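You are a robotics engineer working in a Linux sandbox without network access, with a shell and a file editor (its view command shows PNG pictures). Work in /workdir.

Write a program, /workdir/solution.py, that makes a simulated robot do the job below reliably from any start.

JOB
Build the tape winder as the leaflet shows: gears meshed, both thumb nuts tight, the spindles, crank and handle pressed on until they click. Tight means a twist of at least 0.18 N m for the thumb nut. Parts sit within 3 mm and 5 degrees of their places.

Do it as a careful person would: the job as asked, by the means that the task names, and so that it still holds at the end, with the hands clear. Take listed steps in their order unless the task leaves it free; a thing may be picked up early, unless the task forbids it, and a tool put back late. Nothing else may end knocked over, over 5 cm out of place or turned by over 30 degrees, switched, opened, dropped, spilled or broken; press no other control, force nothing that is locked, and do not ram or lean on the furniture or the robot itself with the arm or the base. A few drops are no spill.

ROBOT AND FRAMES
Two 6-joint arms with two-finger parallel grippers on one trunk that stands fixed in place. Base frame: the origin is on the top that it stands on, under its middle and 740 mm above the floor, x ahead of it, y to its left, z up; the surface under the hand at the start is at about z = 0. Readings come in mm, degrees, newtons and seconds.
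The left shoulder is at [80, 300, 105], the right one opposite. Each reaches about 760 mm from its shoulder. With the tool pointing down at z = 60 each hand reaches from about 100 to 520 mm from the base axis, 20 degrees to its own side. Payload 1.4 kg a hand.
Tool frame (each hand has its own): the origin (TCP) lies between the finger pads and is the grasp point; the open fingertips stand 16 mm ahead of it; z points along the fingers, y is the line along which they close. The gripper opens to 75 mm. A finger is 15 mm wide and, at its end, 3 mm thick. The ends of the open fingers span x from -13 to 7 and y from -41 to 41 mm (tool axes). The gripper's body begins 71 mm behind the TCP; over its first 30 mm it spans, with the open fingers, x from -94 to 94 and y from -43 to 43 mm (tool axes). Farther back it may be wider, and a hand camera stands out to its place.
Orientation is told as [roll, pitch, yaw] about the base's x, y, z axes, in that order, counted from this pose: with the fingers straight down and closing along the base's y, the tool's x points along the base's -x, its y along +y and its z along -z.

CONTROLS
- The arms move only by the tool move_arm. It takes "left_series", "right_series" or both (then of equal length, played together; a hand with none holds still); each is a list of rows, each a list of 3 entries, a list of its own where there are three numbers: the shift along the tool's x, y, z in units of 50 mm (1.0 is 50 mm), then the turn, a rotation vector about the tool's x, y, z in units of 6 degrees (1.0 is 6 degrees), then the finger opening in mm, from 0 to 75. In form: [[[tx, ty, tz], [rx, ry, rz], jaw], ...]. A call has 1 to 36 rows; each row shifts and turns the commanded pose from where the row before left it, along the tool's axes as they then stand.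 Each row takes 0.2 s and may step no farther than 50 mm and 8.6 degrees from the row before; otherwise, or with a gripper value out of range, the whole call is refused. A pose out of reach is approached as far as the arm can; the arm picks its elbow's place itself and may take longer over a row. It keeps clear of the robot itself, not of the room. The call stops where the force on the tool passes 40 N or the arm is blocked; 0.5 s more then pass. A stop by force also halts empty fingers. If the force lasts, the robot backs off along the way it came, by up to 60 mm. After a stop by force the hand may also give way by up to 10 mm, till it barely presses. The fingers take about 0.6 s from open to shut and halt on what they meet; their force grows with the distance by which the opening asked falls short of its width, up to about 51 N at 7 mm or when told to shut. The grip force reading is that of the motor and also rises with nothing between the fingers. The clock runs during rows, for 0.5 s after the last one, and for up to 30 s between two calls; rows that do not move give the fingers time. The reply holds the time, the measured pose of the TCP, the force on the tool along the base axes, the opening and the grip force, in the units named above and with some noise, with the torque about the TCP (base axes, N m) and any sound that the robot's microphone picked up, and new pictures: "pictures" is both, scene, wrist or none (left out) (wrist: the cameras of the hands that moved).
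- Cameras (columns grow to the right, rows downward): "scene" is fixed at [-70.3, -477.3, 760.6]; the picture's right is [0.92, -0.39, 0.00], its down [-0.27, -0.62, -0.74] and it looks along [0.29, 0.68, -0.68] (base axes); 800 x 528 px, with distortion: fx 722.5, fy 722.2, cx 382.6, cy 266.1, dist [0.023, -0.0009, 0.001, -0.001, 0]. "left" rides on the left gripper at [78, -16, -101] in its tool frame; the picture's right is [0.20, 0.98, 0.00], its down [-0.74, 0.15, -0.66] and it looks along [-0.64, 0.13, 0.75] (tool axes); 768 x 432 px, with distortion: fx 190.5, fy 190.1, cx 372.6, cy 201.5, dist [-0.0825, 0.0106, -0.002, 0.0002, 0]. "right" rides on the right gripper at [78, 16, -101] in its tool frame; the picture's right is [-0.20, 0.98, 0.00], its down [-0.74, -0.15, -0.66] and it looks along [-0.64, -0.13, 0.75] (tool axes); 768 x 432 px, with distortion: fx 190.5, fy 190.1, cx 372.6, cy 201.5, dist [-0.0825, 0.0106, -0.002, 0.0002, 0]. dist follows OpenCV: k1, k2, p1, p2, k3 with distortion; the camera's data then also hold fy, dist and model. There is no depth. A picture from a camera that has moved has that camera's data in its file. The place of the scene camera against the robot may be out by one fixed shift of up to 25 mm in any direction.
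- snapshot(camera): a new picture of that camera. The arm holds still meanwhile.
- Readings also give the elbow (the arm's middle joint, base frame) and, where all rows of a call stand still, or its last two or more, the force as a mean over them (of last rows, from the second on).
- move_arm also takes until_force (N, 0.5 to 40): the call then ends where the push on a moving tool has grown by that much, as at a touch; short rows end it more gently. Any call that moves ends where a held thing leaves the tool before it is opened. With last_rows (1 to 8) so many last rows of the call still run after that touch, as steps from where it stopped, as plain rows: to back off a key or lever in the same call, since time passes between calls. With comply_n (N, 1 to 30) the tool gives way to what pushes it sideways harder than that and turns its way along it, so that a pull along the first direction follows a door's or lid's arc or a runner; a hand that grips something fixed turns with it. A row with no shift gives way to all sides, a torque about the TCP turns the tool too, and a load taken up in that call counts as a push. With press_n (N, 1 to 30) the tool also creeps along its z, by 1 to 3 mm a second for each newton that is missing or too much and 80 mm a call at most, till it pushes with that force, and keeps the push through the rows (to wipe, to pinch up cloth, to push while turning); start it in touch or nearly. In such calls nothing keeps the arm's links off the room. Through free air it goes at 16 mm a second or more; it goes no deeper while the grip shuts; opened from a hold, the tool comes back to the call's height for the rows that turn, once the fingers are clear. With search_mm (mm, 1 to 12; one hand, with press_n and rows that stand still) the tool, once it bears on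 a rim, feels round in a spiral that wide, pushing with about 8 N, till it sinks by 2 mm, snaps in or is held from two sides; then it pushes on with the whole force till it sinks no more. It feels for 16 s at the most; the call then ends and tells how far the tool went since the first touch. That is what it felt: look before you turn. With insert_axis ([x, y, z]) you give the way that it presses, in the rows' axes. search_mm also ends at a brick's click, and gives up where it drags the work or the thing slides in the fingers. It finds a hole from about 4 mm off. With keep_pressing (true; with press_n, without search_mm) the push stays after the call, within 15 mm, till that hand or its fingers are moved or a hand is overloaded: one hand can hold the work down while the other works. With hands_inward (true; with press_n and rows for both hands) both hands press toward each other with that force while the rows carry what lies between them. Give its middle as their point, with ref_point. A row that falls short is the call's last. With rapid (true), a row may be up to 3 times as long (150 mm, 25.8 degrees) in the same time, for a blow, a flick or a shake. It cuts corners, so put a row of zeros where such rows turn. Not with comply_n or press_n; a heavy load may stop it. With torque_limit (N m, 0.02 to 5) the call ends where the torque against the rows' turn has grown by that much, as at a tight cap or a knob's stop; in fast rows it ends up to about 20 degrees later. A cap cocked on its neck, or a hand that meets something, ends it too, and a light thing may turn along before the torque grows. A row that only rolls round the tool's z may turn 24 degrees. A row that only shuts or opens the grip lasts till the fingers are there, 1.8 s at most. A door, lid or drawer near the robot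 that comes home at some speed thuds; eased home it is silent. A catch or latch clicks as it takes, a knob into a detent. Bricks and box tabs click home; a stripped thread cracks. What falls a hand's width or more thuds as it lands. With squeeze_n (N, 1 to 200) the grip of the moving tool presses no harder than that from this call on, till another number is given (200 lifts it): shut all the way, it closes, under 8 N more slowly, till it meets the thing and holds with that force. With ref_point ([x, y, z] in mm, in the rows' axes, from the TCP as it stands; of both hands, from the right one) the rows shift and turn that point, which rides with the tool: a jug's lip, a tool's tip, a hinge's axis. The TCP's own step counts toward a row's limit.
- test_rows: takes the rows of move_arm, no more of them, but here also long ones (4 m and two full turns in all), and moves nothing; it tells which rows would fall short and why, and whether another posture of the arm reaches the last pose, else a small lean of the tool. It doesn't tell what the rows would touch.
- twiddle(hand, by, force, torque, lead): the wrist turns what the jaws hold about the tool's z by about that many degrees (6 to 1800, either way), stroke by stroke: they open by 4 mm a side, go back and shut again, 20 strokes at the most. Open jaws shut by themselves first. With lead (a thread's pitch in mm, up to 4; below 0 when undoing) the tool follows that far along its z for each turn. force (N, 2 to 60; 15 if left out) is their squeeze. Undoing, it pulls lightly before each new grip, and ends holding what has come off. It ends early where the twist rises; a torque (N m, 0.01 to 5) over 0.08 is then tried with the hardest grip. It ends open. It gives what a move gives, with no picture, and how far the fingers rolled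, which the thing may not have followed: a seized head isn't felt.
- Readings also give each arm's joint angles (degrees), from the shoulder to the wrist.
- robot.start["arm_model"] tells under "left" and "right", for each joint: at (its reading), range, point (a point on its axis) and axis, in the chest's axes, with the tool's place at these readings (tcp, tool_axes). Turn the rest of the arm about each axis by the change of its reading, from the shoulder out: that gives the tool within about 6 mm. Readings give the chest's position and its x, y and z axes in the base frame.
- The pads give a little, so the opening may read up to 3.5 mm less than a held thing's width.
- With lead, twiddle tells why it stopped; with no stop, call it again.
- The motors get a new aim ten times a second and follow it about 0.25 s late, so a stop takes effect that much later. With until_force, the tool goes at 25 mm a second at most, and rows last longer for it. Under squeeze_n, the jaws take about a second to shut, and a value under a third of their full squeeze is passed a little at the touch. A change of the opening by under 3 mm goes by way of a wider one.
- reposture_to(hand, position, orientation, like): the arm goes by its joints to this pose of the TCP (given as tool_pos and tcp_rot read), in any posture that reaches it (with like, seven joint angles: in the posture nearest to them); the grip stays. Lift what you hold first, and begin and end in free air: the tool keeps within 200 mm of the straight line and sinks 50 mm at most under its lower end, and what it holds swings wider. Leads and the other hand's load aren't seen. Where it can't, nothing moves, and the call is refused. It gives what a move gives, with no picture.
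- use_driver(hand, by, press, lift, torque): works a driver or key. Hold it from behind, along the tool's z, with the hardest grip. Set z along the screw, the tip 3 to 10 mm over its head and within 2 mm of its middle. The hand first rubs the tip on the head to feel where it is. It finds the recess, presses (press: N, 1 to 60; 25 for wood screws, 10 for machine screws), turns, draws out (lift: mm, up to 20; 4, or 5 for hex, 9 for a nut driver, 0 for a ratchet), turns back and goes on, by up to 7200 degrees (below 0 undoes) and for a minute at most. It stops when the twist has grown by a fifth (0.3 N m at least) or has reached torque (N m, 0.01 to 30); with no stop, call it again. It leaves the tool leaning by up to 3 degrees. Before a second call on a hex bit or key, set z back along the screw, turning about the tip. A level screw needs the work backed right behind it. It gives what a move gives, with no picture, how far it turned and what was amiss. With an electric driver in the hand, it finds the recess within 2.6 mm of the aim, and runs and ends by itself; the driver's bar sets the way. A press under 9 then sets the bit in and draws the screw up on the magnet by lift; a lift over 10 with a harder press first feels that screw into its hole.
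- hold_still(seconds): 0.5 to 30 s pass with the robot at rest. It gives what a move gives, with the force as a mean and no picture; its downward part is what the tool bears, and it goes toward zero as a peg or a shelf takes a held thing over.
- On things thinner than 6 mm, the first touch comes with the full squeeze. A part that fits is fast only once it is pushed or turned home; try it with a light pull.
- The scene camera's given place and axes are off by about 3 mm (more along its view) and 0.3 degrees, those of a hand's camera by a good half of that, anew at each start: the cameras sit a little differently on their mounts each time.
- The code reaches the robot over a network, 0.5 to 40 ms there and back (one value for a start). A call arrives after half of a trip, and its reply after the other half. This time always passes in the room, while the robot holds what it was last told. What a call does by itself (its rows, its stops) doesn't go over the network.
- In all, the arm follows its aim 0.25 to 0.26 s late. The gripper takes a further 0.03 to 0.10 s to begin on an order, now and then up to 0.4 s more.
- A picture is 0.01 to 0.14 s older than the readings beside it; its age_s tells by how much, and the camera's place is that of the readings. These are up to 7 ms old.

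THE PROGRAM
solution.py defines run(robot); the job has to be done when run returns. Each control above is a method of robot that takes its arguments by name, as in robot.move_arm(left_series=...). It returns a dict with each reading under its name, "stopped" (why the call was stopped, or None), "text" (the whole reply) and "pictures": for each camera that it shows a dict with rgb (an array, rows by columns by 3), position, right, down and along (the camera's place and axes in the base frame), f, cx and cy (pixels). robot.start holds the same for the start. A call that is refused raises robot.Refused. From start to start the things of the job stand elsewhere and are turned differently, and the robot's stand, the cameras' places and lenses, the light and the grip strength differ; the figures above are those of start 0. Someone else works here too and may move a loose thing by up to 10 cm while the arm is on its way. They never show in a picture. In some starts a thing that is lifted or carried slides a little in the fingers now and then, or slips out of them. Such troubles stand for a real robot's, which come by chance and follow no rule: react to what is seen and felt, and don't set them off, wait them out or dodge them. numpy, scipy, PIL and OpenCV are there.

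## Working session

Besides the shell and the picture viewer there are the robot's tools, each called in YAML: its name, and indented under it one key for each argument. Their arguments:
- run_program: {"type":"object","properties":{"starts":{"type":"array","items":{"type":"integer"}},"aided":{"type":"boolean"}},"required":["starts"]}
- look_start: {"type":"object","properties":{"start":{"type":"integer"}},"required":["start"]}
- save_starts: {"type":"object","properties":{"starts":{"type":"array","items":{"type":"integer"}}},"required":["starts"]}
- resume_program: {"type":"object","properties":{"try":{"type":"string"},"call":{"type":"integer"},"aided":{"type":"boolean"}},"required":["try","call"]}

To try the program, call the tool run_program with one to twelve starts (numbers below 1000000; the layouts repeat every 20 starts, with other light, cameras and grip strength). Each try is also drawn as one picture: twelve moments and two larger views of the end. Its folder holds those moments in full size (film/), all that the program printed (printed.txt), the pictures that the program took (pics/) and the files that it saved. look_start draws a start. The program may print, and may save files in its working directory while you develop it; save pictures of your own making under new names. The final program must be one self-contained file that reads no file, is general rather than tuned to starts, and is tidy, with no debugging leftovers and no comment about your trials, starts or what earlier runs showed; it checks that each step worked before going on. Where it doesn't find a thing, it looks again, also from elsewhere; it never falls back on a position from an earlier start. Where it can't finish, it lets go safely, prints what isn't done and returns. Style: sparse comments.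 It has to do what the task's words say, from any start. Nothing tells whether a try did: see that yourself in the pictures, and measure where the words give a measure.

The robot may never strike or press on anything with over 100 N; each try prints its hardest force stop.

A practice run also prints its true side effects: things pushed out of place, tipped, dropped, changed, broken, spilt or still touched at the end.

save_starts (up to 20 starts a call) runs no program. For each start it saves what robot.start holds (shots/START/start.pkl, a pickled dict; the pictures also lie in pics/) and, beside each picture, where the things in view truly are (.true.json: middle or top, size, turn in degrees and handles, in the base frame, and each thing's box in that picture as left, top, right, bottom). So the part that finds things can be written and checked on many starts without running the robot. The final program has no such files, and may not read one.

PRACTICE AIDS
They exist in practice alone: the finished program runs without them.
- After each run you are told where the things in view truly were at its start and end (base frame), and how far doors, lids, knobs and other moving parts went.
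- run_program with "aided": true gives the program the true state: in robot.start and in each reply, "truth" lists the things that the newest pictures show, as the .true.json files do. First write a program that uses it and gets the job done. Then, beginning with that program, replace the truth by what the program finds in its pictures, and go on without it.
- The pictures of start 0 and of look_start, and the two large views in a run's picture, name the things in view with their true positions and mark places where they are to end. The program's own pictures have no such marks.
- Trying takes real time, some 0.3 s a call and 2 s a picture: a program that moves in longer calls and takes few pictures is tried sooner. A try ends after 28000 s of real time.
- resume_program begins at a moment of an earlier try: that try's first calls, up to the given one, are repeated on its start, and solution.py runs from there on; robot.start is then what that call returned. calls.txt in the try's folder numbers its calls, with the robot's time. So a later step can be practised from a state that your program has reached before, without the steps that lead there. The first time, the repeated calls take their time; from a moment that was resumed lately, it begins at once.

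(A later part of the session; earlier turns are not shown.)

```bash
cd /workdir; cat src/e_world.py
```

```text
# ---------------------------------------------------------------- what is where

TOOL, REACH = "tool", 510.


class Body:
    """A part. `T` is its pose on its parent: the table (None), the tool or the base."""

    def __init__(self, kind, index):
        self.kind, self.index = kind, index
        self.T, self.parent, self.last, self.rough = None, None, np.zeros(3), False
        self.state = slice(24 + 6 * index, 30 + 6 * index)


class World:
    """The filter. Its first 24 states: joint offsets, the stand's height and tilt, sag, the camera's mount, and a
    leftover error that fades as the arm moves on. Six more follow for each body, and for the fingers' outline."""
    ARM = np.r_[[2.5 * DEG] * 6, 5, [.8 * DEG] * 2, [.5 * DEG] * 3, spread(2, .25), spread(.6, .18)]

    def __init__(self, arm):
        self.arm = arm
        self.bodies = [Body(kind, i) for i, kind in enumerate(KIT)]
        self.base, self.fingers = self.bodies[0], Body(None, len(KIT))
        self.fingers.T, self.fingers.parent = np.eye(4), TOOL
        self.given_mount = inv(arm.read) @ self.given_camera(arm.robot.start)
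        self.x, self.last = np.zeros(24), arm.read
        self.forget()

    def forget(self):
        self.P = np.diag(np.r_[self.ARM, np.zeros(6 * len(KIT)), spread(.3, .2)] ** 2)
        for body in self.known():
            self.set(body, body.T, self.doubt(body))

    @staticmethod
    def doubt(body):
        return spread((25, 25, 8 if body.rough and body.kind is not BASE else .4), (.1, .1, 12 if body.kind.turns or body.kind.teeth else 0))

    @staticmethod
    def given_camera(reply):
        picture = reply["pictures"]["left"]
        return frame(picture["position"], [picture[k] for k in ("right", "down", "along")])

    def known(self):
        return [b for b in self.bodies if b.T is not None and (b.parent is not self.base or self.base.T is not None)]

    def lose(self, body):
        if body in self.known():
            body.last = self.place_of(body)[:3, 3]
        body.rough = True
        self.set(body, None, np.zeros(6))

    def set(self, body, T, sigma, parent=None):
        body.T, body.parent = T, parent
        self.P[body.state] = self.P[:, body.state] = 0
        self.loosen(body, sigma)

    def loosen(self, body, sigma):
        self.P[body.state, body.state] += np.diag(np.square(sigma))

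    def tool_at(self, q, x):
        _, pivots, _ = self.arm.chain(q)
        out = norm(pivots[:, :2] - pivots[0, :2], axis=1)
        sag = np.r_[0, x[9:12] * (out[4] - out[1:4]) / 250, 0, 0]
        stand = nudged(pose(pivots[0]), np.r_[0, 0, x[6:9], 0]) @ pose(-pivots[0])
        return nudged(stand @ self.arm.fk(q + x[:6] + sag), x[18:24])

    def tool(self):
        return self.tool_at(self.arm.q, self.x)

    def reading_for(self, goal):
        """What the arm will read with the tool truly at the goal."""
        read, q = goal, None
        for _ in range(4):
            q = self.arm.ik(read, q)
            read = goal @ inv(self.tool_at(q, self.x)) @ self.arm.fk(q)
        return read

    def place_of(self, body):
        return body.T if body.parent is None else (self.tool() if body.parent is TOOL else self.base.T) @ body.T

    def view(self):
        """The picture of the last reply."""
        arm = self.arm
        read = self.given_camera(arm.reply) @ inv(self.given_mount)
        view = View(arm.reply["pictures"]["left"], arm.ik(read), arm.width, nudged(self.given_mount, self.x[12:18]))
        view.read = read
        return view

    def advance(self, view):
        step = between(self.last, view.read)
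        keep = .95 * np.exp(-norm(step[:3]) / 120 - norm(step[3:]))
        self.last = view.read
        self.x[18:24] *= keep
        self.P[18:24] *= keep
        self.P[:, 18:24] *= keep
        self.P[18:24, 18:24] += np.diag(self.ARM[18:] ** 2) * (1 - keep ** 2)

    def arrange(self, view, d=None):
        """Poses of all known bodies for a change `d` of the states; it sets the view's camera to match."""
        d = np.zeros(len(self.P)) if d is None else d
        x = self.x + d[:24]
        view.tool = self.tool_at(view.q, x)
        view.T = view.tool @ nudged(self.given_mount, x[12:18])
        placed = {}
        for body in self.known():
            T = nudged(body.T, d[body.state])
            placed[body] = T if body.parent is None else (view.tool if body.parent is TOOL else placed[self.base]) @ T
        return placed

    def twists(self, view, placed):
        """For each body: how the states shift and turn it against the camera, taken about its own origin."""
        size = len(self.P)

        def own(T, parent, states):
            J = np.zeros((6, size))
            J[:, states] = lever(-T[:3, 3]) @ np.kron(np.eye(2), parent[:3, :3])
            return J

        tool, here = np.zeros((6, size)), self.tool_at(view.q, self.x)
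        for i in [*range(12), *range(18, 24)]:
            tool[:, i] = lever(-here[:3, 3]) @ between(here, self.tool_at(view.q, self.x + np.eye(24)[i] * 1e-4)) * 1e4
        camera = tool + own(view.T, view.tool, slice(12, 18))
        result = {}
        for body, T in {**placed, self.fingers: view.tool}.items():
            if body.parent is None:
                J = own(T, np.eye(4), body.state)
            elif body.parent is TOOL:
                J = tool + own(T, view.tool, body.state)
            else:
                J = own(placed[self.base], np.eye(4), self.base.state) + own(T, placed[self.base], body.state)
            result[body] = lever(T[:3, 3]) @ (J - camera)
        return result

    def evidence(self, view, body, T, edges, scale):
        """Information matrix and vector that the edges give on a body's pose, less what model errors could fake."""
        local, uv, normal, weight = edges
        points = at(T, local)
        seen = view.project(points)
        miss = ((uv - seen) * normal).sum(1)
        g = np.stack([((view.project(points + e * .01) - seen) * normal).sum(1) * 100 for e in np.eye(3)], 1)
        J = np.c_[g, np.cross(points - T[:3, 3], g)]
        w = weight / (scale ** 2 + miss ** 2) * np.exp(-(miss / (5 * scale)) ** 2)
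        H, b = J.T @ (J * w[:, None]), J.T @ (w * miss)
        radius = body.kind.radius if body.kind else 40
        ray = points.mean(0) - view.eye
        slack = np.diag(np.r_[[norm(ray) / 550] * 3, [.8 / radius] * 3] ** 2) * scale
        slack[:3, :3] += np.outer(ray, ray) * (norm(ray) / 500 / radius) ** 2 * scale
        shrink = np.linalg.inv(np.eye(6) + H @ slack)
        return shrink @ H, shrink @ b, np.mean((np.abs(miss) < .7) * weight)

    def blur(self, view, J, T):
        """How far off, in pixels, a body may be expected."""
        return np.sqrt(np.trace(J[:3] @ self.P @ J[:3].T)) * view.K[0, 0] / max(norm(T[:3, 3] - view.eye), 100)

    def fit(self, view, bodies, fingers=False):
        """Fits the bodies to the view. Returns the change of the states, its information, and each body's agreement."""
        size = len(self.P)
        d, H = np.zeros(size), np.zeros((size, size))
        placed = self.arrange(view)
        twists = self.twists(view, placed)
        reach = {b: np.clip(2.5 * self.blur(view, twists[b], placed[b]), 3, 14) for b in bodies}
        widest = max(reach.values(), default=3)
        stages = [(COARSE, 1., 3.), (COARSE, .6, 2.)] * int(widest > 5) + [(COARSE, .3, 1.5), (FINE, 2., .8), (FINE, 1.2, .45)]
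        agreement, toothed = {}, set()
        for use, span, scale in stages:
            if span == 2.:
                for body in bodies:
                    turn = view.tooth_turn(body, placed) if body.kind.teeth else None
                    if turn is not None:
                        body.T = body.T @ upright((0, 0, 0), turn)
                        toothed.add(body)
                placed = self.arrange(view, d)
            edges = {b: view.edges(b, placed, use | TEETH * (b in toothed),
                                   max(3, round(reach[b] * span)) if use == COARSE else span) for b in bodies}
            if fingers:
                edges[self.fingers] = view.finger_edges(view.tool @ nudged(self.fingers.T, d[self.fingers.state]), use, span)
            for _ in range(3):
                H, b, agreement = np.zeros((size, size)), np.zeros(size), {}
                poses = {**placed, self.fingers: view.tool @ nudged(self.fingers.T, d[self.fingers.state])}
                for body, found in edges.items():
                    if found is not None and len(found[0]) > 5:
                        own_H, own_b, agreement[body] = self.evidence(view, body, poses[body], found, scale)
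                        H += twists[body].T @ own_H @ twists[body]
                        b += twists[body].T @ own_b
                d = self.P @ np.linalg.solve(np.eye(size) + H @ self.P, b + H @ d)
                placed = self.arrange(view, d)
        view.found, view.toothed = edges, toothed  #DBG
        return d, H, agreement

    def see(self, view, fingers=False):
        """Takes a picture into the filter, leaving out the bodies that it contradicts. Returns each body's support."""
        self.advance(view)
        placed = self.arrange(view)
        bodies = [b for b in placed if len(view.window(b.kind, placed[b])) >= 20]
        for attempt in range(2):
            d, H, view.agreement = self.fit(view, bodies, fingers)
            placed = self.arrange(view, d)
            view.supports = {b: view.support(b, placed) for b in placed}
            sound = [b for b in bodies if view.supports[b] is None or view.supports[b] > .45]
            if len(sound) == len(bodies):
                break
            bodies = sound
        self.x += d[:24]
        for body in self.known() + [self.fingers]:
            body.T = nudged(body.T, d[body.state])
        self.P = np.linalg.solve(np.eye(len(d)) + self.P @ H, self.P)
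        self.P = (self.P + self.P.T) / 2
        return view.supports

    def relocate(self, view, body, poses, sigma):
        """Starts the body afresh from whichever of the poses the view bears out best."""
        merits = []
        for T in poses:
            self.set(body, T, sigma, body.parent)
            d, _, agreement = self.fit(view, [body])
            merits.append((agreement.get(body, 0) * (view.support(body, self.arrange(view, d)) or 0), nudged(T, d[body.state])))
        dbg("  relocate", body.kind.name, [round(m[0], 2) for m in merits])  #DBG
        self.set(body, max(merits, key=lambda m: m[0])[1], sigma, body.parent)
        self.see(view)

    def overlap(self, view, body, T, others, blob):
        """Slides a pose over the table till its outline lies on the blob. Returns their overlap and that pose."""
        level, best = at(T, body.kind.middle)[2], (0, T)
        centre = view.on_level(blob.mean(0), level)[0]
        for _ in range(3):
            grid = view.window(body.kind, T, 6, 900)
            if len(grid) < 20:
                break
            code, _, colour = view.cast(grid, {**others, body: T})
            mine = code // 64 == body.index
            own = mine & (colour == body.kind.colour)
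            there = (sample(view.labels, grid, cv2.INTER_NEAREST) == body.kind.colour) & (own | (code < 0) | (~mine & (colour != body.kind.colour)))
            if own.sum() < 10:
                break
            area = own.sum() * max(1., norm(grid[1:] - grid[:-1], axis=1).min()) ** 2
            score = (own & there).sum() / (own | there).sum() * min(1, 1.3 * area / len(blob))
            best = max(best, (score, T), key=lambda pair: pair[0])
            T = nudged(T, np.r_[centre - view.on_level(grid[own].mean(0), level)[0], 0, 0, 0])
        return best

    def blobs(self, view, colour, placed):
        """Patches of the colour on the table that no known body accounts for."""
        count, labels, stats, _ = cv2.connectedComponentsWithStats(((view.labels == colour) & (view.free > 2)).astype("u1"))
        for i in np.flatnonzero(stats[1:, 4] >= 25) + 1:
            x, y, w, h = stats[i, :4]
            blob = np.argwhere(labels[y:y + h, x:x + w] == i)[:, ::-1] + [x, y]
            some = blob[::1 + len(blob) // 200]
            code, _, expected = view.cast(some, placed)
            known = np.mean((code >= 0) & ((expected == colour) | (expected == ANY))) > .3
            if not known and view.rays(blob.mean(0))[0, 2] < -.4 and view.on_level(blob.mean(0), 15)[0, 0] < REACH:
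                yield blob

    def guesses(self, view, body, blob):
        kind = body.kind
        points = view.on_level(blob[::1 + len(blob) // 200], kind.rest + kind.middle[2] * (kind is not BASE))
        yaws = [0.]
        if kind.turns:
            long = np.linalg.eigh(np.cov(points[:, :2].T))[1][:, 1]
            yaws = np.arctan2(-long[0], long[1]) + np.array([0, 180, -12, 12, 168, 192]) * DEG
        for yaw in yaws:
            T = upright((0, 0, kind.rest), yaw)
            T[:2, 3] = points.mean(0)[:2] - at(T, kind.middle)[:2]
            yield T

    def discover(self, view, wanted):
        """Looks in the view for those of the bodies that have no known place. Returns the ones that it found."""
        found = []
        for colour in dict.fromkeys(b.kind.colour for b in wanted):
            while True:
                placed = self.arrange(view)
                kinds = {b.kind: b for b in wanted[::-1] if b.T is None and b.kind.colour == colour}
                options = []
                for blob in self.blobs(view, colour, placed) if kinds else ():
                    rivals = {**{k: Body(k, 99) for k in KIT if k.colour == colour}, **kinds}
                    tries = [(*self.overlap(view, body, T, placed, blob), body) for body in rivals.values()
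                             if .15 < self.bulk(view, body.kind, blob) < 3 for T in self.guesses(view, body, blob)]
                    options += sorted(tries, key=lambda t: t[0])[-1:]
                options = sorted((t for t in options if t[0] > .5 and t[2] in wanted), key=lambda t: -t[0])
                before = len(found)
                for score, T, body in options:
                    body = next((b for b in wanted if b.kind is body.kind and b.T is None), None)
                    if body and self.confirm(view, body, T):
                        found.append(body)
                        dbg("found", body.kind.name, round(score, 2), body.T[:3, 3], heading(body.T) / DEG, view.merit)  #DBG
                if len(found) == before:
                    break
        return found

    @staticmethod
    def bulk(view, kind, blob):
        """A blob's area against that of the part's outline, were it standing there."""
        centre = view.on_level(blob.mean(0), kind.rest + kind.middle[2] * (kind is not BASE))[0]
        hull = cv2.convexHull(view.project(kind.points - kind.middle + centre).astype("f4"))
        return len(blob) / (cv2.contourArea(hull) + 1)

    def confirm(self, view, body, T):
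        """Adopts the pose, or its reverse, if the body's edges bear it out."""
        results = []
        for turn in (0, np.pi) if body.kind.turns else (0,):
            about = pose(body.kind.middle)
            self.set(body, T @ about @ upright((0, 0, 0), turn) @ inv(about), self.doubt(body))
            d, _, agreement = self.fit(view, [body])
            placed = self.arrange(view, d)
            if (view.support(body, placed) or 0) > .6 and body in agreement:
                camera = view.T
                self.arrange(view)
                flat = view.T @ inv(camera) @ placed[body]
                results.append((agreement[body], upright([*flat[:2, 3], (flat if body.rough else T)[2, 3]], heading(flat))))
        view.merit = [round(r[0], 2) for r in results]  #DBG
        merit, T = max(results, key=lambda r: r[0], default=(0, None))
        self.set(body, T if merit > .2 else None, self.doubt(body))
        return body.T is not None
```

```bash
cd /workdir; cat src/f_job.py; cat solution.py
```

```text
# ---------------------------------------------------------------- the job

OVERHEAD = 98.
LOOKOUTS = [(270, 190, 140, 0, 0), (300, 30, 120, -45, 0), (290, 170, 120, -80, 0), (290, 200, 120, 70, 0),
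            (300, 450, 120, 25, 0), (320, 150, 120, -10, 20)]
FURTHER = [(200, 110, 150, -55, 0), (350, 300, 140, 0, 0), (340, -90, 130, -55, 15), (290, 560, 130, 50, 0),
           (200, 400, 150, 35, 0), (400, 90, 130, -30, 5), (190, -60, 140, -70, 0), (400, 480, 130, 25, 5)]
CRANK_SEAT = upright([*STUDS[2], 46], -60 * DEG)
NUT_SEAT = 60.1

# The leaflet's steps: the part, its seat on the base, and the height at which it starts to go on.
STEPS = [*[(BEARING, upright([*p, 17.5]), 23.2) for p in STUDS],
         (SPINDLE_GEAR, upright([*STUDS[0], 17.5]), 24.5),
         (CRANK_GEAR, upright([*STUDS[2], 17.5]), 24.5),
         (DOUBLE_GEAR, upright([*STUDS[1], 17.5]), 28.),
         *[(PILLAR, upright([*p, PLATE]), ROD_TOP) for p in RODS],
         (DECK, upright([RODS[0][0], 0, 50]), ROD_TOP),
         *[(WASHER, upright([*p, 58.1]), ROD_TOP) for p in RODS],
         *[(NUT, upright([*p, NUT_SEAT + 7.3]), ROD_TOP) for p in RODS],
         (IDLER, upright([RODS[0][0], PEG, 58.1]), 63.5),
         (DRIVE, upright([*STUDS[0], 58.2]), 63.5),
         (CRANK, CRANK_SEAT, 55.5),
         (HANDLE, CRANK_SEAT @ pose((0, -CRANK_ARM, 8.2)), 66.)]
CLICKING = (IDLER, DRIVE, CRANK, HANDLE)


def clearance(tool, jaw, points):
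    """Roughly the least distance from the points to the fingers and the gripper's body."""
    x, y, z = at(inv(tool), points).T
    y = np.abs(y) - jaw / 2
    thick, back = np.interp(z, [-55, -10, 16], [26, 7, 3]), np.interp(z, [-45, -10, 2, 16], [-45, -25, -17, -5.5])
    fingers = np.max([x - 7, back - x, -y, y - thick, z - TIP], 0)
    housing = np.max([np.abs(x) - 94, y + jaw / 2 - 50, z + 66], 0)
    return min(fingers.min(), housing.min() - 4)


def borne_out(view, body, least=.25):
    return (view.supports.get(body) or 0) > .45 and view.agreement.get(body, 0) > least


class Builder:
    def __init__(self, robot):
        self.robot, self.arm = robot, Arm(robot)
        self.world = World(self.arm)
        self.held, self.mounted = None, []

    # Looking

    def look(self, fingers=False):
        """Takes in the last picture, gives up loose parts that have gone, and looks out for all that is missing."""
        world, view = self.world, self.world.view()
        for body, support in world.see(view, fingers).items():
            if body.parent is None and support is not None and support < .12:
                dbg("gone", body.kind.name, body.index)  #DBG
                world.lose(body)
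        if world.discover(view, [b for b in world.bodies if b.T is None]):
            world.see(view, fingers)
        dbg_view(self, view)  #DBG
        return view

    def visit(self, x, y, z, yaw, lean):
        goal = tool_pose((x, y, z + 25 * bool(self.held)), yaw * DEG, lean * DEG)
        self.arm.follow(self.arm.route(goal), still=2, picture=True)
        return self.look(self.arm.width > 74)

    def survey(self):
        world = self.world
        views = [self.visit(*lookout) for lookout in LOOKOUTS]
        world.forget()
        for view in views:
            world.see(view, True)
        dbg("cal", world.x[:6] / DEG, world.x[6], world.x[7:12] / DEG, world.x[12:15], world.x[15:18] / DEG, world.fingers.T[:3, 3])  #DBG

    def search(self, body):
        self.rise()
        body.rough = True
        for lookout in sorted(LOOKOUTS + FURTHER, key=lambda p: norm(p[:2] - body.last[:2])):
            self.visit(*lookout)
            if body.T is not None:
                return
        raise Trouble(f"the {body.kind.name} is nowhere in sight")

    def off(self, body, seat):
        """How far the body is from the seat, in mm and degrees."""
        return between(seat, inv(self.world.base.T) @ self.world.place_of(body)) / spread(1, 1)

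    # Moving

    def over(self, goal):
        """The pose above the goal at which the hand and its load clear everything on the table."""
        points = [[7, 0, TIP], [-5.5, 0, TIP]]
        if self.held:
            points = np.vstack([points, at(self.held.T, self.held.kind.points)])
        return raised(goal, max(0, OVERHEAD - at(goal, points)[:, 2].min()))

    def rise(self):
        self.arm.follow(self.arm.route(self.world.reading_for(self.over(self.world.tool())), pace=10))

    def hover(self, goal, **options):
        """Goes up, across and down to the goal."""
        here, stops = self.world.tool(), [raised(goal, 14)]
        if norm((goal - here)[:2, 3]) > 12 or norm(between(here, goal)[3:]) > 10 * DEG:
            stops = [self.over(here), self.over(stops[0])] + stops
        way = self.arm.route(*map(self.world.reading_for, stops))
        if self.arm.settle(self.world.reading_for(goal), way, **options)["stopped"]:
            raise Trouble("the hand was stopped on its way")

    def align(self, goal, within=.7):
        """Brings the tool to rest at the goal, closely across and roughly in height."""
        read = self.world.reading_for(goal)
        for attempt in range(5):
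            error = between(self.arm.read, read)
            dbg("  align", error[:3], error[3:] / DEG)  #DBG
            if norm(error[:2]) < within + .15 * attempt and abs(error[2]) < 2.5 + attempt and norm(error[3:]) < .8 * DEG:
                break
            self.arm.settle(nudged(read, -error * (.35 if attempt and norm(error[:3]) < 2 else 0)))

    def shift(self, height, **options):
        """Goes straight up or down by the height."""
        return self.arm.glide(self.world.reading_for(raised(self.world.tool(), height)), **options)

    def press(self, force, depth, pace=3.):
        """Goes down till the push has grown by the force, and eases off. Tells whether something clicked."""
        arm, aim, read = self.arm, self.arm.aim, self.arm.read
        reply = self.shift(-depth - 1.3 * force - 3, pace=pace, touching=True, until_force=force)
        if not reply["stopped"]:
            arm.play(line(arm.aim, raised(arm.aim, arm.read[2, 3] - arm.aim[2, 3])))
        dbg("  press", force, bool(reply["stopped"]), reply["left_force"], between(read, arm.read)[:3], between(aim, arm.aim)[:3])  #DBG
        return "heard" in reply and "snap" in str(reply["heard"])

    def roll(self, place, grip, start, end, drop=0., **options):
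        """Turns the tool from one yaw to another about an upright axis; `grip` is its pose on that axis at yaw 0."""
        yaws = np.linspace(start, end, int(abs(end - start) / (7 * DEG)) + 2)[1:]
        goals = [upright(place - UP * drop * min(1, (i + 1) / 2), yaw) @ grip for i, yaw in enumerate(yaws)]
        return self.arm.follow([self.arm.ik(self.world.reading_for(goal)) for goal in goals], **options)

    # Choosing grips

    def obstacles(self, but):
        return np.vstack([at(self.world.place_of(b), b.kind.points) for b in self.world.known() if b is not but])

    def cost(self, tool, jaw, points):
        """How awkward a tool pose is: out of reach, close to things, or far round from the arm's own direction."""
        arm = self.arm
        read = self.world.reading_for(tool)
        q = arm.ik(read)
        miss = between(arm.fk(q), read)
        margin = min((q - arm.limits[0]).min(), (arm.limits[1] - q).min()) / DEG
        return (100 * (norm(miss[:3]) > .2 or norm(miss[3:]) > .3 * DEG) + max(0, 8 - margin) + max(0, 52 - q[2] / DEG) / 2
                + max(0, 9 - clearance(tool, jaw, points)) ** 2 / 2 + abs(q[5]) / DEG / 30)

    def grip_on(self, body, yaw, lean=0.):
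        tool = tool_pose((0, 0, 0), yaw, lean)
        tip = tool[:3, :3] @ [.5, 0, TIP]
        tool[:3, 3] = at(self.world.place_of(body), [0, 0, body.kind.tips + 6.5 * np.sin(lean)]) - tip
        return tool

    def choose_grip(self, body, seat):
        """Yaw and lean of the tool. A part with a front of its own has to suit the arm at its seat as well."""
        kind, points, T = body.kind, self.obstacles(body), self.world.place_of(body)
        yaws = self.arm.radial(T) + np.arange(-80, 81, 20) * DEG
        if kind.turns:
            yaws = [heading(T) + (side + off) * DEG for side in (-90, 90) for off in ((0,) if kind is DECK else (-20, 0, 20))]
        best = (np.inf,)
        for lean in np.arange(0, 33, 4) * DEG:
            for yaw in yaws:
                grip = self.grip_on(body, yaw, lean)
                cost = self.cost(grip, kind.width + 14, points) + lean / DEG / 2
                if kind.turns:
                    cost += self.cost(self.world.base.T @ seat @ inv(T) @ grip, kind.width + 9, points)
                best = min(best, (cost, yaw, lean))
            if best[0] < lean / DEG / 2 + 3 + 12 * kind.turns:
                break
        dbg("grip", kind.name, best[0], best[1] / DEG, best[2] / DEG, self.arm.ik(self.grip_on(body, *best[1:])) / DEG)  #DBG
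        return best[1:]

    def choose_yaw(self, body, seat):
        """The seat, turned to suit the arm if the held part is round."""
        if body.kind.turns:
            return seat
        points, goal, options = self.obstacles(body), self.world.base.T @ seat, []
        for yaw in self.arm.radial(goal) + np.arange(-80, 81, 10) * DEG:
            turn = wrap(yaw - heading(inv(body.T)))
            tool = upright(goal[:3, 3], turn) @ inv(body.T)
            options.append((self.cost(tool, body.kind.width + 9, points), turn - heading(self.world.base.T)))
        dbg("yaw", min(options)[0])  #DBG
        return upright(seat[:3, 3], min(options)[1])

    # One part

    def pick(self, body, seat):
        world, arm, kind = self.world, self.arm, body.kind
        yaw, lean = self.choose_grip(body, seat)
        rise = kind.height - kind.tips + 5
        for extra in (25, 0) if body.rough else (0,):
            self.hover(raised(self.grip_on(body, yaw, lean), rise + extra), jaw=kind.width + 14, picture=True)
            world.loosen(body, spread((1, 1, .1), 0))
            expected = body.T
            view = self.look()
            if body.T is None or norm((body.T - expected)[:3, 3]) > 15 or not borne_out(view, body, .15):
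                if body.T is not None and not body.rough:
                    world.lose(body)
                raise Trouble("it is not where it was")
        grip = self.grip_on(body, yaw, lean)
        self.align(raised(grip, rise), 1.)
        self.shift(grip[2, 3] + 1 - world.tool()[2, 3])
        for _ in range(3):
            left = world.tool()[2, 3] - grip[2, 3]
            dbg("  at grip", between(world.tool(), grip)[:3])  #DBG
            if left < .8:
                break
            arm.play([raised(arm.aim, -min(left, 4))] * 2)
        arm.wait(2, jaw=0, picture=True, squeeze_n=200)
        if abs(arm.width + 1 - kind.width) > 3.5:
            world.lose(body)
            raise Trouble("the fingers missed it")
        world.loosen(body, spread((1, 1, .2), (.5, .5, 0)))
        place = world.place_of(body)
        self.look()
        world.set(body, inv(world.tool()) @ (place if body.T is None else world.place_of(body)), spread((.3, .2, .3), (.5, 1, .5)), TOOL)
        self.held, arm.load = body, kind.width
        dbg("  held", arm.width, arm.reply["left_grasp_force"], body.T[:3, 3])  #DBG
        self.shift(14)

    def check_base(self, view):
        world, base = self.world, self.world.base
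        if base.T is not None and not borne_out(view, base):
            world.relocate(view, base, [base.T], spread((8, 8, .2), (.1, .1, 5)))
        if base.T is None or not borne_out(view, base):
            world.lose(base)
            raise Trouble("the base is not where it was")

    def present(self, body, seat, entry):
        """Holds the body just over where it goes on. Returns the seat, which for the handle follows the crank."""
        world = self.world
        crank = next(b for b in world.bodies if b.kind is CRANK)

        def aimed():
            return upright(at(crank.T, [0, -CRANK_ARM, 8.2]), heading(seat)) if body.kind is HANDLE else seat

        def goal():
            return raised(world.base.T @ aimed(), entry - seat[2, 3] + 4) @ inv(body.T)

        self.hover(goal(), picture=True)
        world.loosen(body, spread((.5, .1, 1), (.3, 2, .3)))
        world.loosen(world.base, spread((.5, .5, 0), (0, 0, .3)))
        if body.kind is HANDLE:
            world.loosen(crank, spread(0, (0, 0, 3)))
        view = self.look()
        self.check_base(view)
        if not borne_out(view, body):
            poses = [nudged(body.T, spread((0, 0, z), (0, turn, 0))) for z in (0, 4) for turn in (0, -10, 10)]
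            world.relocate(view, body, poses, spread((2, .3, 2), (.5, 6, 1)))
        dbg("  in hand", self.arm.width, body.T[:3, 3], between(body.T, pose(R=DOWN))[3:] / DEG, view.agreement.get(body), view.agreement.get(world.base))  #DBG
        self.align(goal())
        dbg("  over", self.off(body, aimed()))  #DBG
        return aimed()

    def stir(self, body, seat, radius):
        """Feels for the opening, bearing lightly on its rim."""
        aim = raised(self.arm.aim, -3.5)
        shift = (self.world.base.T @ seat - self.world.place_of(body))[:2, 3]
        turns = np.linspace(0, 1, 20)
        self.arm.play([nudged(aim, np.r_[shift + radius * np.sin(np.pi * t) * np.array([np.cos(14 * t), np.sin(14 * t)]), 0, 0, 0, 0])
                       for t in turns])

    def mesh(self, body, seat):
        """Twists the gear to and fro under a light push till its teeth drop between those of both neighbours."""
        world = self.world
        yaw = heading(world.place_of(body))
        way = -np.sign(self.arm.q[5] + 1e-6)
        for turn in (12, 12, 12, 12, -16, -16, -16, -16, 16, 16):
            left = self.off(body, seat)[2]
            dbg("  mesh", self.off(body, seat), self.arm.reply["left_force"])  #DBG
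            if left < 6:
                return
            place = at(world.base.T @ seat, [0, 0, left - 4])
            self.roll(place, inv(body.T), yaw, yaw + way * turn * DEG, touching=True, still=2)
            yaw += way * turn * DEG

    def insert(self, body, seat, entry):
        kind = body.kind
        home = 2 - min(kind.tips, 0)
        clicked = False
        for attempt, force in enumerate((6, 8, 10)):
            clicked |= self.press(force, self.off(body, seat)[2], 4. if entry - seat[2, 3] > 20 and not attempt else 2.5)
            left = self.off(body, seat)[2]
            dbg("  in", self.off(body, seat))  #DBG
            if left < home + 2 * (kind in CLICKING):
                break
            if kind is DOUBLE_GEAR and left > 6:
                self.mesh(body, seat)
            elif attempt and kind is not HANDLE:
                self.stir(body, seat, 4.5)
        else:
            raise Trouble("it does not go on")
        for force in (10, 16, 24) if kind in CLICKING else ():
            clicked = clicked or self.press(force, max(0, self.off(body, seat)[2]), 2.5)
        dbg("  home", clicked, self.off(body, seat))  #DBG
        if kind in CLICKING and not clicked and self.off(body, seat)[2] > .5:
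            raise Trouble("it does not click")

    def release(self, body, seat):
        """Lets go, and checks from above that the body sits on its seat."""
        world, kind = self.world, body.kind
        left = upright(seat[:3, 3], heading(inv(world.base.T) @ world.place_of(body)))
        self.held = self.arm.load = None
        self.arm.wait(2, jaw=kind.width + 9)
        sigma = spread((.3, .3, 2), (1, 1, 3 * bool(kind.teeth or kind.turns)))
        world.set(body, left, sigma, world.base)
        self.shift(max(25, kind.height - kind.tips + 12), still=2, picture=True)
        view = self.look()
        if not borne_out(view, body):
            world.relocate(view, body, [raised(left, z) for z in (0, 4, 8, 13)], sigma)
        dbg("  left at", self.off(body, seat), view.supports.get(body), view.agreement.get(body))  #DBG
        if view.supports.get(body) is not None and view.supports[body] < .2:
            world.lose(body)
            raise Trouble("it fell off")
        if borne_out(view, body) and self.off(body, seat)[2] > 2.5:
            raise Trouble("it stands too high")

    def recover(self):
        """Gets the hand clear after a mishap, with its load if it still has one."""
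        if self.held and not self.arm.load:
            self.world.lose(self.held)
            self.held = None
        if not self.held:
            self.arm.wait(2, jaw=min(75, self.arm.width + 12))
        self.rise()

    def mount(self, kind, seat, entry):
        world = self.world
        body = min((b for b in world.bodies if b.kind is kind and b not in self.mounted),
                   key=lambda b: np.inf if b.T is None else norm(b.T[:2, 3] - self.arm.pivots[0, :2]))
        for _ in range(7):
            try:
                for needed in (world.base, body):
                    if needed.T is None:
                        self.search(needed)
                if self.held is not body:
                    self.pick(body, seat)
                aimed = self.present(body, self.choose_yaw(body, seat), entry)
                self.insert(body, aimed, entry)
                self.release(body, aimed)
                self.mounted.append(body)
                dbg_mark("placed " + kind.name)  #DBG
                return body
            except Trouble as why:
                print(f"{kind.name}: {why}")
                dbg("TROUBLE", kind.name, why)  #DBG
                self.recover()
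        raise Trouble(f"the {kind.name} is not in place")
import sys; sys.path.insert(0,'/workdir/dev')
from harness import *
from main import *
def run(robot):
    b=setup(robot); dbg=M.dbg; w=b.world; a=b.arm
    b.survey(); M.dbg_mark('survey')
    if w.base.T[0,3]<285:
        for i in (0,1,2,3,4,5,14,15,16): b.mount(*STEPS[i])
        return
    for i in (6,7,8,9): b.mount(*STEPS[i])
    o=b.mount(*STEPS[11]); seat=upright([*RODS[0],60.1])
    def st(tag): r=a.reply; dbg(tag,'t',r['time'],'F',r['left_force'],'T',r['left_torque'],'w',a.width,r['left_grasp_force'],'q6',a.q[5]/DEG,'lag',(a.ik(a.aim)-a.q)/DEG,'tool-rod',(inv(w.base.T)@w.tool())[:3,3]-seat[:3,3])
    rad=a.radial(w.base.T@seat); grip=tool_pose((0,0,NUT.tips+TIP))
    place=lambda: w.place_of(o)[:3,3]
    def pic():
        w.loosen(o,spread((.1,.1,1),(.3,.3,0))); w.loosen(w.base,spread((1,1,0),(0,0,1))); v=b.look(); dbg('nut',b.off(o,seat),v.agreement.get(o),'base',w.base.T[:2,3],heading(w.base.T)/DEG)
    hi,lo=rad+100*DEG,rad-100*DEG
    yaw=lambda: rad+wrap(heading(w.tool())-rad)
    b.roll(place()+UP*20,grip,yaw(),hi,jaw=40); b.shift(-20)
    for k in range(14):
        b.roll(place(),grip,yaw(),hi,jaw=40,picture=True,still=2); st(f'back{k}'); pic()
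        if k and b.off(o,seat)[2]<.15: break
        g=upright(place(),hi)@grip; e=between(w.tool(),g)[:3]
        if norm(e)>2: a.glide(w.reading_for(g),pace=2); st('fix')
        a.wait(2,jaw=0,squeeze_n=10); st('shut')
        if a.width<15: return
        cuts=np.linspace(hi,lo,4 if k<2 else 2)
        for y0,y1 in zip(cuts,cuts[1:]):
            r=b.roll(place(),grip,y0,y1,1.5,touching=True,torque_limit=.15); st('  turn')
            if r['stopped']: break
        a.wait(2,jaw=40)
        if r['stopped'] and b.off(o,seat)[2]<1.5: break
    M.dbg_mark('down')
    b.roll(place(),grip,yaw(),rad+40*DEG,jaw=40,picture=True,still=2); st('final'); pic()
    a.wait(2,jaw=0,squeeze_n=200); st('shut')
    y=yaw()
    for k in range(24):
        d=(1 if k<9 else 3)*DEG
        r=b.roll(place(),grip,y,y-d,2.,touching=True,still=2,picture=k%3==2); y-=d; st(f' step{k}')
        if k%3==2: pic()
        if 'heard' in r or abs(r['left_torque'][2])>1.5: break
    a.wait(2,jaw=40,picture=True); st('open'); pic()
    b.shift(40,picture=True); pic()
```

```bash
cd /workdir; cat dev/harness.py dev/off.py dev/build.py dev/log.sh dev/shape.py dev/col.py; ls runs; cat runs/009_start20/solution.py | head -80
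```

```text
import sys,os,pickle,time,json,traceback,cv2,numpy as np
sys.path.insert(0,'/workdir/dev')
import build; from show import overlay
M=build.load()
class Spy:
    def __init__(s,robot,n0=0):
        s._r=robot; s.start=robot.start; s.Refused=robot.Refused; s.n=n0; s.f=open('calls.pkl','ab'); s.loud=False
    def __getattr__(s,name):
        f=getattr(s._r,name)
        def call(**kw):
            r=f(**kw); s.n+=1
            pickle.dump((s.n,name,kw,{k:v for k,v in r.items() if k!='pictures'},{c:{k:(v if k!='rgb' else cv2.imencode('.png',v)[1]) for k,v in p.items()} for c,p in r.get('pictures',{}).items()}),s.f); s.f.flush()
            extra=[l for l in r['text'].split('\n') if not l.startswith(('time','left_','right_','chest','left joints','right joints','stops so'))]
            if r['stopped'] or extra or s.loud: M.dbg(f'   [{s.n} t={r["time"]}]',name,{k:v for k,v in kw.items() if 'series' not in k and k not in('pictures','insert_axis')},r['stopped'],'|'.join(extra)[:300],r['left_force'])
            return r
        return call
def setup(robot,ck=None):
    log=open('log.txt','a'); S={'n':0}
    def dbg(*a): print(*[round(float(x),2) if isinstance(x,(float,np.floating)) else x for x in a],file=log,flush=True)
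    def dbg_view(b,v):
        os.makedirs('ov',exist_ok=True); cv2.imwrite(f'ov/{spy.n:03d}.jpg',overlay(M,b.world,v),[1,92])
        pl=b.world.arrange(v); pickle.dump((spy.n,v.T,v.q,v.width,{o.index:T for o,T in pl.items()},{o.index:s for o,s in v.supports.items()},{o.index:s for o,s in v.agreement.items()}),open('views.pkl','ab'))
        low=' '.join(f'{o.kind.name[:5]}{o.index}:{s:.1f}/{v.agreement.get(o,0):.1f}' for o,s in v.supports.items() if s is not None and (s<.5 or v.agreement.get(o,1)<.3))
        dbg(f'   pic{spy.n} nu',b.world.x[18:21],low)
    M.dbg,M.dbg_view=dbg,dbg_view; M.dbg_rows=lambda a:None
    if ck:
        st=pickle.load(open(ck,'rb')); spy=Spy(robot,st['n']); now=robot.start; spy.start=st['start']; b=M.Builder(spy); restore(b,st); b.arm.take(now)
    else:
        spy=Spy(robot); pickle.dump(robot.start,open('start.pkl','wb')); b=M.Builder(spy)
    def dbg_mark(name):
        os.makedirs('ck',exist_ok=True); pickle.dump(state(b),open(f'ck/{spy.n:03d}.pkl','wb')); dbg(f'== {name} call {spy.n} t={b.arm.reply["time"]} real={time.time()-t0:.0f}')
    t0=time.time(); M.dbg_mark=dbg_mark
    return b
def enc(v): return ('B',v.index) if isinstance(v,M.Body) else ('L',[enc(x) for x in v]) if isinstance(v,list) else ('D',[(enc(k),enc(x)) for k,x in v.items()]) if isinstance(v,dict) else ('V',v)
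def dec(e,B): return B[e[1]] if e[0]=='B' else [dec(x,B) for x in e[1]] if e[0]=='L' else {dec(k,B):dec(x,B) for k,x in e[1]} if e[0]=='D' else (M.TOOL if isinstance(e[1],str) and e[1]=='tool' else e[1])
def state(b):
    w=b.world; f=lambda o,skip:{k:enc(v) for k,v in o.__dict__.items() if k not in skip}
    st={k:v for k,v in b.robot.start.items()}; st['pictures']={'left':{k:v for k,v in st['pictures']['left'].items() if k!='rgb'}}
    return dict(n=b.robot.n,start=st,b=f(b,('robot','arm','world')),w=f(w,('arm','bodies')),a=f(b.arm,('robot','reply')),B=[f(o,('kind',)) for o in w.bodies+[w.fingers]])
def restore(b,st):
    B=b.world.bodies+[b.world.fingers]
    for o,d in [(b,st['b']),(b.world,st['w']),(b.arm,st['a'])]+list(zip(B,st['B'])):
        for k,e in d.items(): setattr(o,k,dec(e,B))
def calls(run):
    f=open(f'/workdir/runs/{run}/calls.pkl','rb'); out={}
    while True:
        try: n,name,kw,r,p=pickle.load(f)
        except EOFError: return out
        r['pictures']={c:{k:(v if k!='rgb' else cv2.imdecode(v,1)) for k,v in q.items()} for c,q in p.items()}; out[n]=(name,kw,r)
import sys; sys.path.insert(0,'/workdir/dev')
from harness import *
import harness
from mont import mont
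class Fake:
    def __init__(s,start): s.start=start; s.Refused=Exception
def at_ck(run,ck,n=None,C={}):
    if run not in C: C[run]=calls(run)
    st=pickle.load(open(f'/workdir/runs/{run}/ck/{ck:03d}.pkl','rb'))
    b=M.Builder(Fake(st['start'])); restore(b,st)
    v=None
    if n: b.arm.take(C[run][n][2]); v=b.world.view(); v.placed=b.world.arrange(v)
    return b,v
M.dbg_view=lambda *a:None
def views(run):
    """(n, view with camera, placed, supports, agreement) for every logged look"""
    C=calls(run); f=open(f'/workdir/runs/{run}/views.pkl','rb'); B=[M.Body(k,i) for i,k in enumerate(M.KIT+[None])]
    while True:
        try: n,T,q,width,pl,su,ag=pickle.load(f)
        except EOFError: return
        r=C[n][2]; p=r['pictures']['left']
        turn=M.Rotation.from_euler('xyz',r['left_tcp_rot'],degrees=True).as_matrix()
        mount=M.inv(M.pose(r['left_tool_pos'],turn@M.DOWN))@M.World.given_camera(r)
        v=M.View(p,q,width,mount); v.T=T; v.n=n; v.run=run
        yield v,{B[i]:X for i,X in pl.items()},{B[i]:x for i,x in su.items()},{B[i]:x for i,x in ag.items()}
import glob,sys,re
def source(debug=True):
    s=''.join(open(f).read() for f in sorted(glob.glob('/workdir/src/*.py')))
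    if not debug: s=''.join(l for l in s.splitlines(True) if '#DBG' not in l)
    return s
def load():
    import types,numpy as np
    open('/workdir/dev/main.py','w').write(source())
    m=types.ModuleType('main'); m.__file__='/workdir/dev/main.py'; sys.modules['main']=m
    np.set_printoptions(precision=2,suppress=True,linewidth=200)
    m.dbg=lambda *a: print(*[round(float(x),2) if isinstance(x,(float,np.floating)) else x for x in a])
    exec(compile(source(),'/workdir/dev/main.py','exec'),m.__dict__); return m
if __name__=='__main__': open('/workdir/solution.py','w').write(source(False))
cat /workdir/runs/$1*/log.txt | sed 's/np.float32//g; s/np.float64//g; s/array//g; s/  */ /g; s/\[ /[/g; s/ \]/]/g; s/stopped in row \([0-9]*\) (left hand): /row\1 /g; s/; the commanded pose[^|[]*//g' | grep -v 'changed by as much as was asked' | grep -v '^ pic[0-9]* nu \[[^]]*\] $' | grep -v "^ home False\|^yaw [0-5]\." | cut -c1-${2:-200}
import sys; sys.path.insert(0,'/workdir/dev')
from off import *
from main import *
def deriv(kind,local):
    """d point / d (x,y,sx,sy,z0,z1) for each solid"""
    S=kind.solids; D=np.zeros((len(local),3,len(S)*6))
    for j,p in enumerate(local):
        best=(1e9,)
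        for i,s in enumerate(S):
            d=p[:2]-[s.x,s.y]
            e=abs(norm(d)-s.size) if s.round else abs((np.abs(d)-s.size).max())
            e+=max(0,s.z0-p[2],p[2]-s.z1); best=min(best,(e,i))
        i=best[1]; s=S[i]; d=p[:2]-[s.x,s.y]; k=i*6
        D[j,0,k]=D[j,1,k+1]=1
        if s.round: D[j,:2,k+2]=d/norm(d)
        else:
            a=np.argmax(np.abs(d)-s.size); D[j,a,k+2+a]=np.sign(d[a])
        if abs(p[2]-s.z1)<1e-6: D[j,2,k+5]=1
        elif abs(p[2]-s.z0)<1e-6: D[j,2,k+4]=1
    return D
def refine(kind,views,free,stages=((4,1.5),(3,1.),(2,.7),(1.5,.5),(1.2,.4),(1.2,.4)),prior=(1.,3.)):
    """views: (view, placed, body). free: list of lists of (solid, param) tied together; params x y r sy z0 z1"""
    names='x y r sy z0 z1'.split(); A=np.zeros((len(kind.solids)*6,len(free)))
    for c,g in enumerate(free):
        for t in g: A[t[0]*6+names.index(t[1]),c]=t[2] if len(t)>2 else 1
    acc=[np.zeros(6) for _ in views]
    for reach,sc in stages:
        H=np.eye(len(free))/1.5**2; g=np.zeros(len(free)); keep=[]; res=[]
        for (v,pl,o),d0 in zip(views,acc):
            e=v.edges(o,pl,FINE,reach)
            if e is None or len(e[0])<8: continue
            local,uv,n,wt=e; T=pl[o]; P=at(T,local); seen=v.project(P); r=((uv-seen)*n).sum(1)
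            gw=np.stack([((v.project(P+x*.01)-seen)*n).sum(1)*100 for x in np.eye(3)],1)
            Jc=np.c_[gw,np.cross(P-T[:3,3],gw)]; Jm=np.einsum('ni,nik->nk',gw@T[:3,:3],deriv(kind,local))@A
            w=wt/(sc**2+r**2); L=np.diag(1/spread(prior[0],(.7,.7,prior[1]))**2)*4
            Ai=np.linalg.inv(Jc.T@(Jc*w[:,None])+L); C=Jc.T@(Jm*w[:,None]); a=Jc.T@(w*r)-L@d0
            H+=Jm.T@(Jm*w[:,None])-C.T@Ai@C; g+=Jm.T@(w*r)-C.T@Ai@a; keep.append((pl,o,Ai,C,a,d0)); res.append(r)
        x=np.linalg.solve(H,g); dx=(A@x).reshape(-1,6)
        for s,d in zip(kind.solids,dx):
            flat=s.z1-s.z0<.2
            s.x+=d[0]; s.y+=d[1]; s.size=s.size+d[2] if s.round else (s.size[0]+d[2],s.size[1]+d[3]); s.z0+=d[5] if flat else d[4]; s.z1+=d[5]
        for pl,o,Ai,C,a,d0 in keep: d=Ai@(a-C@x); d0+=d; pl[o]=nudged(pl[o],d)
    r=np.concatenate(res); print(kind.name,len(keep),'views',len(r),np.median(np.abs(r)).round(2),'sd',np.sqrt(np.diag(np.linalg.inv(H))))
    for s in kind.solids: print('  ',np.round(s.size,2),round(s.z0,2),round(s.z1,2),round(s.x,2),round(s.y,2))
def sheet(views,cols=4,half=38,z=5):
    ims=[]
    for v,pl,o in views:
        c=v.project(at(pl[o],[o.kind.middle]))[0].round().astype(int); x0,y0=np.maximum(c-half,0)
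        im=cv2.resize(np.ascontiguousarray(v.rgb[y0:y0+2*half,x0:x0+2*half,::-1]),None,fx=z,fy=z,interpolation=cv2.INTER_CUBIC)
        e=v.edges(o,pl,FINE,1.2)
        if e is not None:
            u=v.project(at(pl[o],e[0])); ok=(np.abs(((e[1]-u)*e[2]).sum(1))<.7)&(e[3]>.2)
            for p,k in zip((u-[x0,y0]+.5)*z-.5,ok): cv2.circle(im,tuple(p.round().astype(int)),1,(255,255,0) if k else (255,0,255),-1)
        ims.append(im)
    mont(ims,'/tmp/m.png',cols)
import sys; sys.path.insert(0,'/workdir/dev')
from off import *
from main import *
def gather(run):
    out=[]
    for v,pl,su,ag in views(run):
        rgb=v.rgb; x = rgb[:260:3, ::3].reshape(-1, 3) + 1.
        warm, cool = np.log(x[:, 0] / x[:, 1]), np.log(x[:, 2] / x[:, 1])
        woody = (x[:, 1] > 60) & (x[:, 0] < 254) & (warm > 0) & (warm < .45) & (cool < -.15) & (cool > -.8)
        wood=np.median(x[woody],0); bl=cv2.GaussianBlur(rgb.astype('f4'),(0,0),.7)
        for o,T in pl.items():
            g=v.window(o.kind,T,3,250)
            if len(g)<20: continue
            cs=np.array([v.cast(g+d,pl)[2] for d in ([0,0],[1.8,0],[-1.8,0],[0,1.8],[0,-1.8])]); ok=(cs==cs[0]).all(0)&(cs[0]>=0)
            out.append(np.c_[cs[0][ok],sample(bl,g[ok]) if ok.any() else np.zeros((0,3)),np.tile(wood,(ok.sum(),1)),np.full(ok.sum(),v.n),np.full(ok.sum(),o.index),sample(v.labels,g[ok],cv2.INTER_NEAREST) if ok.any() else []])
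    D=np.vstack(out); np.save(f'/workdir/runs/{run}/col.npy',D); return D
def load(run):
    f=f'/workdir/runs/{run}/col.npy'; return np.load(f) if os.path.exists(f) else gather(run)
names='WOOD GREY RED ORANGE YELLOW GREEN TEAL BLUE PURPLE OTHER'.split()
if __name__=='__main__':
    for run in sys.argv[1:]:
        D=load(run); bal=(D[:,1:4]*[205,172,118]/D[:,4:7]).astype('f4'); hsv=cv2.cvtColor(bal[None],cv2.COLOR_RGB2HSV)[0]
        print(run,'wood',np.percentile(D[:,4:7],[5,50,95],axis=0).round().tolist())
        for c in range(9):
            m=D[:,0]==c; h=hsv[m,0]; h=np.where((h>300)&(c in(2,3)),h-360,h); P=[2,10,50,90,98]
            print(f'{names[c]:7}',m.sum(),'ok %.2f'%np.mean(D[m,9]==c),'h',np.percentile(h,P).round(),'s',np.percentile(hsv[m,1],P).round(2),'v',np.percentile(hsv[m,2],P).round())
002_start0
003_start0
004_start0
004_start4
005_start0
006_start0
007_start0
007_start4
008_start0
009_start20
009_start24
import sys; sys.path.insert(0,'/workdir/dev')
from harness import *
from main import *
def run(robot):
    b=setup(robot); dbg=M.dbg; w=b.world; a=b.arm
    b.survey(); M.dbg_mark('survey')
    if w.base.T[0,3]<285:
        for i in (0,1,2,3,4,5,14,15,16): b.mount(*STEPS[i])
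        return
    for i in (6,7,8,9): b.mount(*STEPS[i])
    o=b.mount(*STEPS[11]); seat=upright([*RODS[0],60.1])
    def st(tag): r=a.reply; dbg(tag,'t',r['time'],'F',r['left_force'],'T',r['left_torque'],'w',a.width,r['left_grasp_force'],'q6',a.q[5]/DEG,'lag',(a.ik(a.aim)-a.q)/DEG,'tool-rod',(inv(w.base.T)@w.tool())[:3,3]-seat[:3,3])
    rad=a.radial(w.base.T@seat); grip=tool_pose((0,0,NUT.tips+TIP))
    place=lambda: w.place_of(o)[:3,3]
    def pic():
        w.loosen(o,spread((.1,.1,1),(.3,.3,0))); w.loosen(w.base,spread((1,1,0),(0,0,1))); v=b.look(); dbg('nut',b.off(o,seat),v.agreement.get(o),'base',w.base.T[:2,3],heading(w.base.T)/DEG)
    hi,lo=rad+100*DEG,rad-100*DEG
    yaw=lambda: rad+wrap(heading(w.tool())-rad)
    b.roll(place()+UP*20,grip,yaw(),hi,jaw=40); b.shift(-20)
    for k in range(14):
        b.roll(place(),grip,yaw(),hi,jaw=40,picture=True,still=2); st(f'back{k}'); pic()
        if k and b.off(o,seat)[2]<.15: break
        g=upright(place(),hi)@grip; e=between(w.tool(),g)[:3]
        if norm(e)>2: a.glide(w.reading_for(g),pace=2); st('fix')
        a.wait(2,jaw=0,squeeze_n=10); st('shut')
        if a.width<15: return
        cuts=np.linspace(hi,lo,4 if k<2 else 2)
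        for y0,y1 in zip(cuts,cuts[1:]):
            r=b.roll(place(),grip,y0,y1,1.5,touching=True,torque_limit=.15); st('  turn')
            if r['stopped']: break
        a.wait(2,jaw=40)
        if r['stopped'] and b.off(o,seat)[2]<1.5: break
    M.dbg_mark('down')
    b.roll(place(),grip,yaw(),rad+40*DEG,jaw=40,picture=True,still=2); st('final'); pic()
    a.wait(2,jaw=0,squeeze_n=200); st('shut')
    y=yaw()
    for k in range(24):
        d=(1 if k<9 else 3)*DEG
        r=b.roll(place(),grip,y,y-d,2.,touching=True,still=2,picture=k%3==2); y-=d; st(f' step{k}')
        if k%3==2: pic()
        if 'heard' in r or abs(r['left_torque'][2])>1.5: break
    a.wait(2,jaw=40,picture=True); st('open'); pic()
    b.shift(40,picture=True); pic()
```

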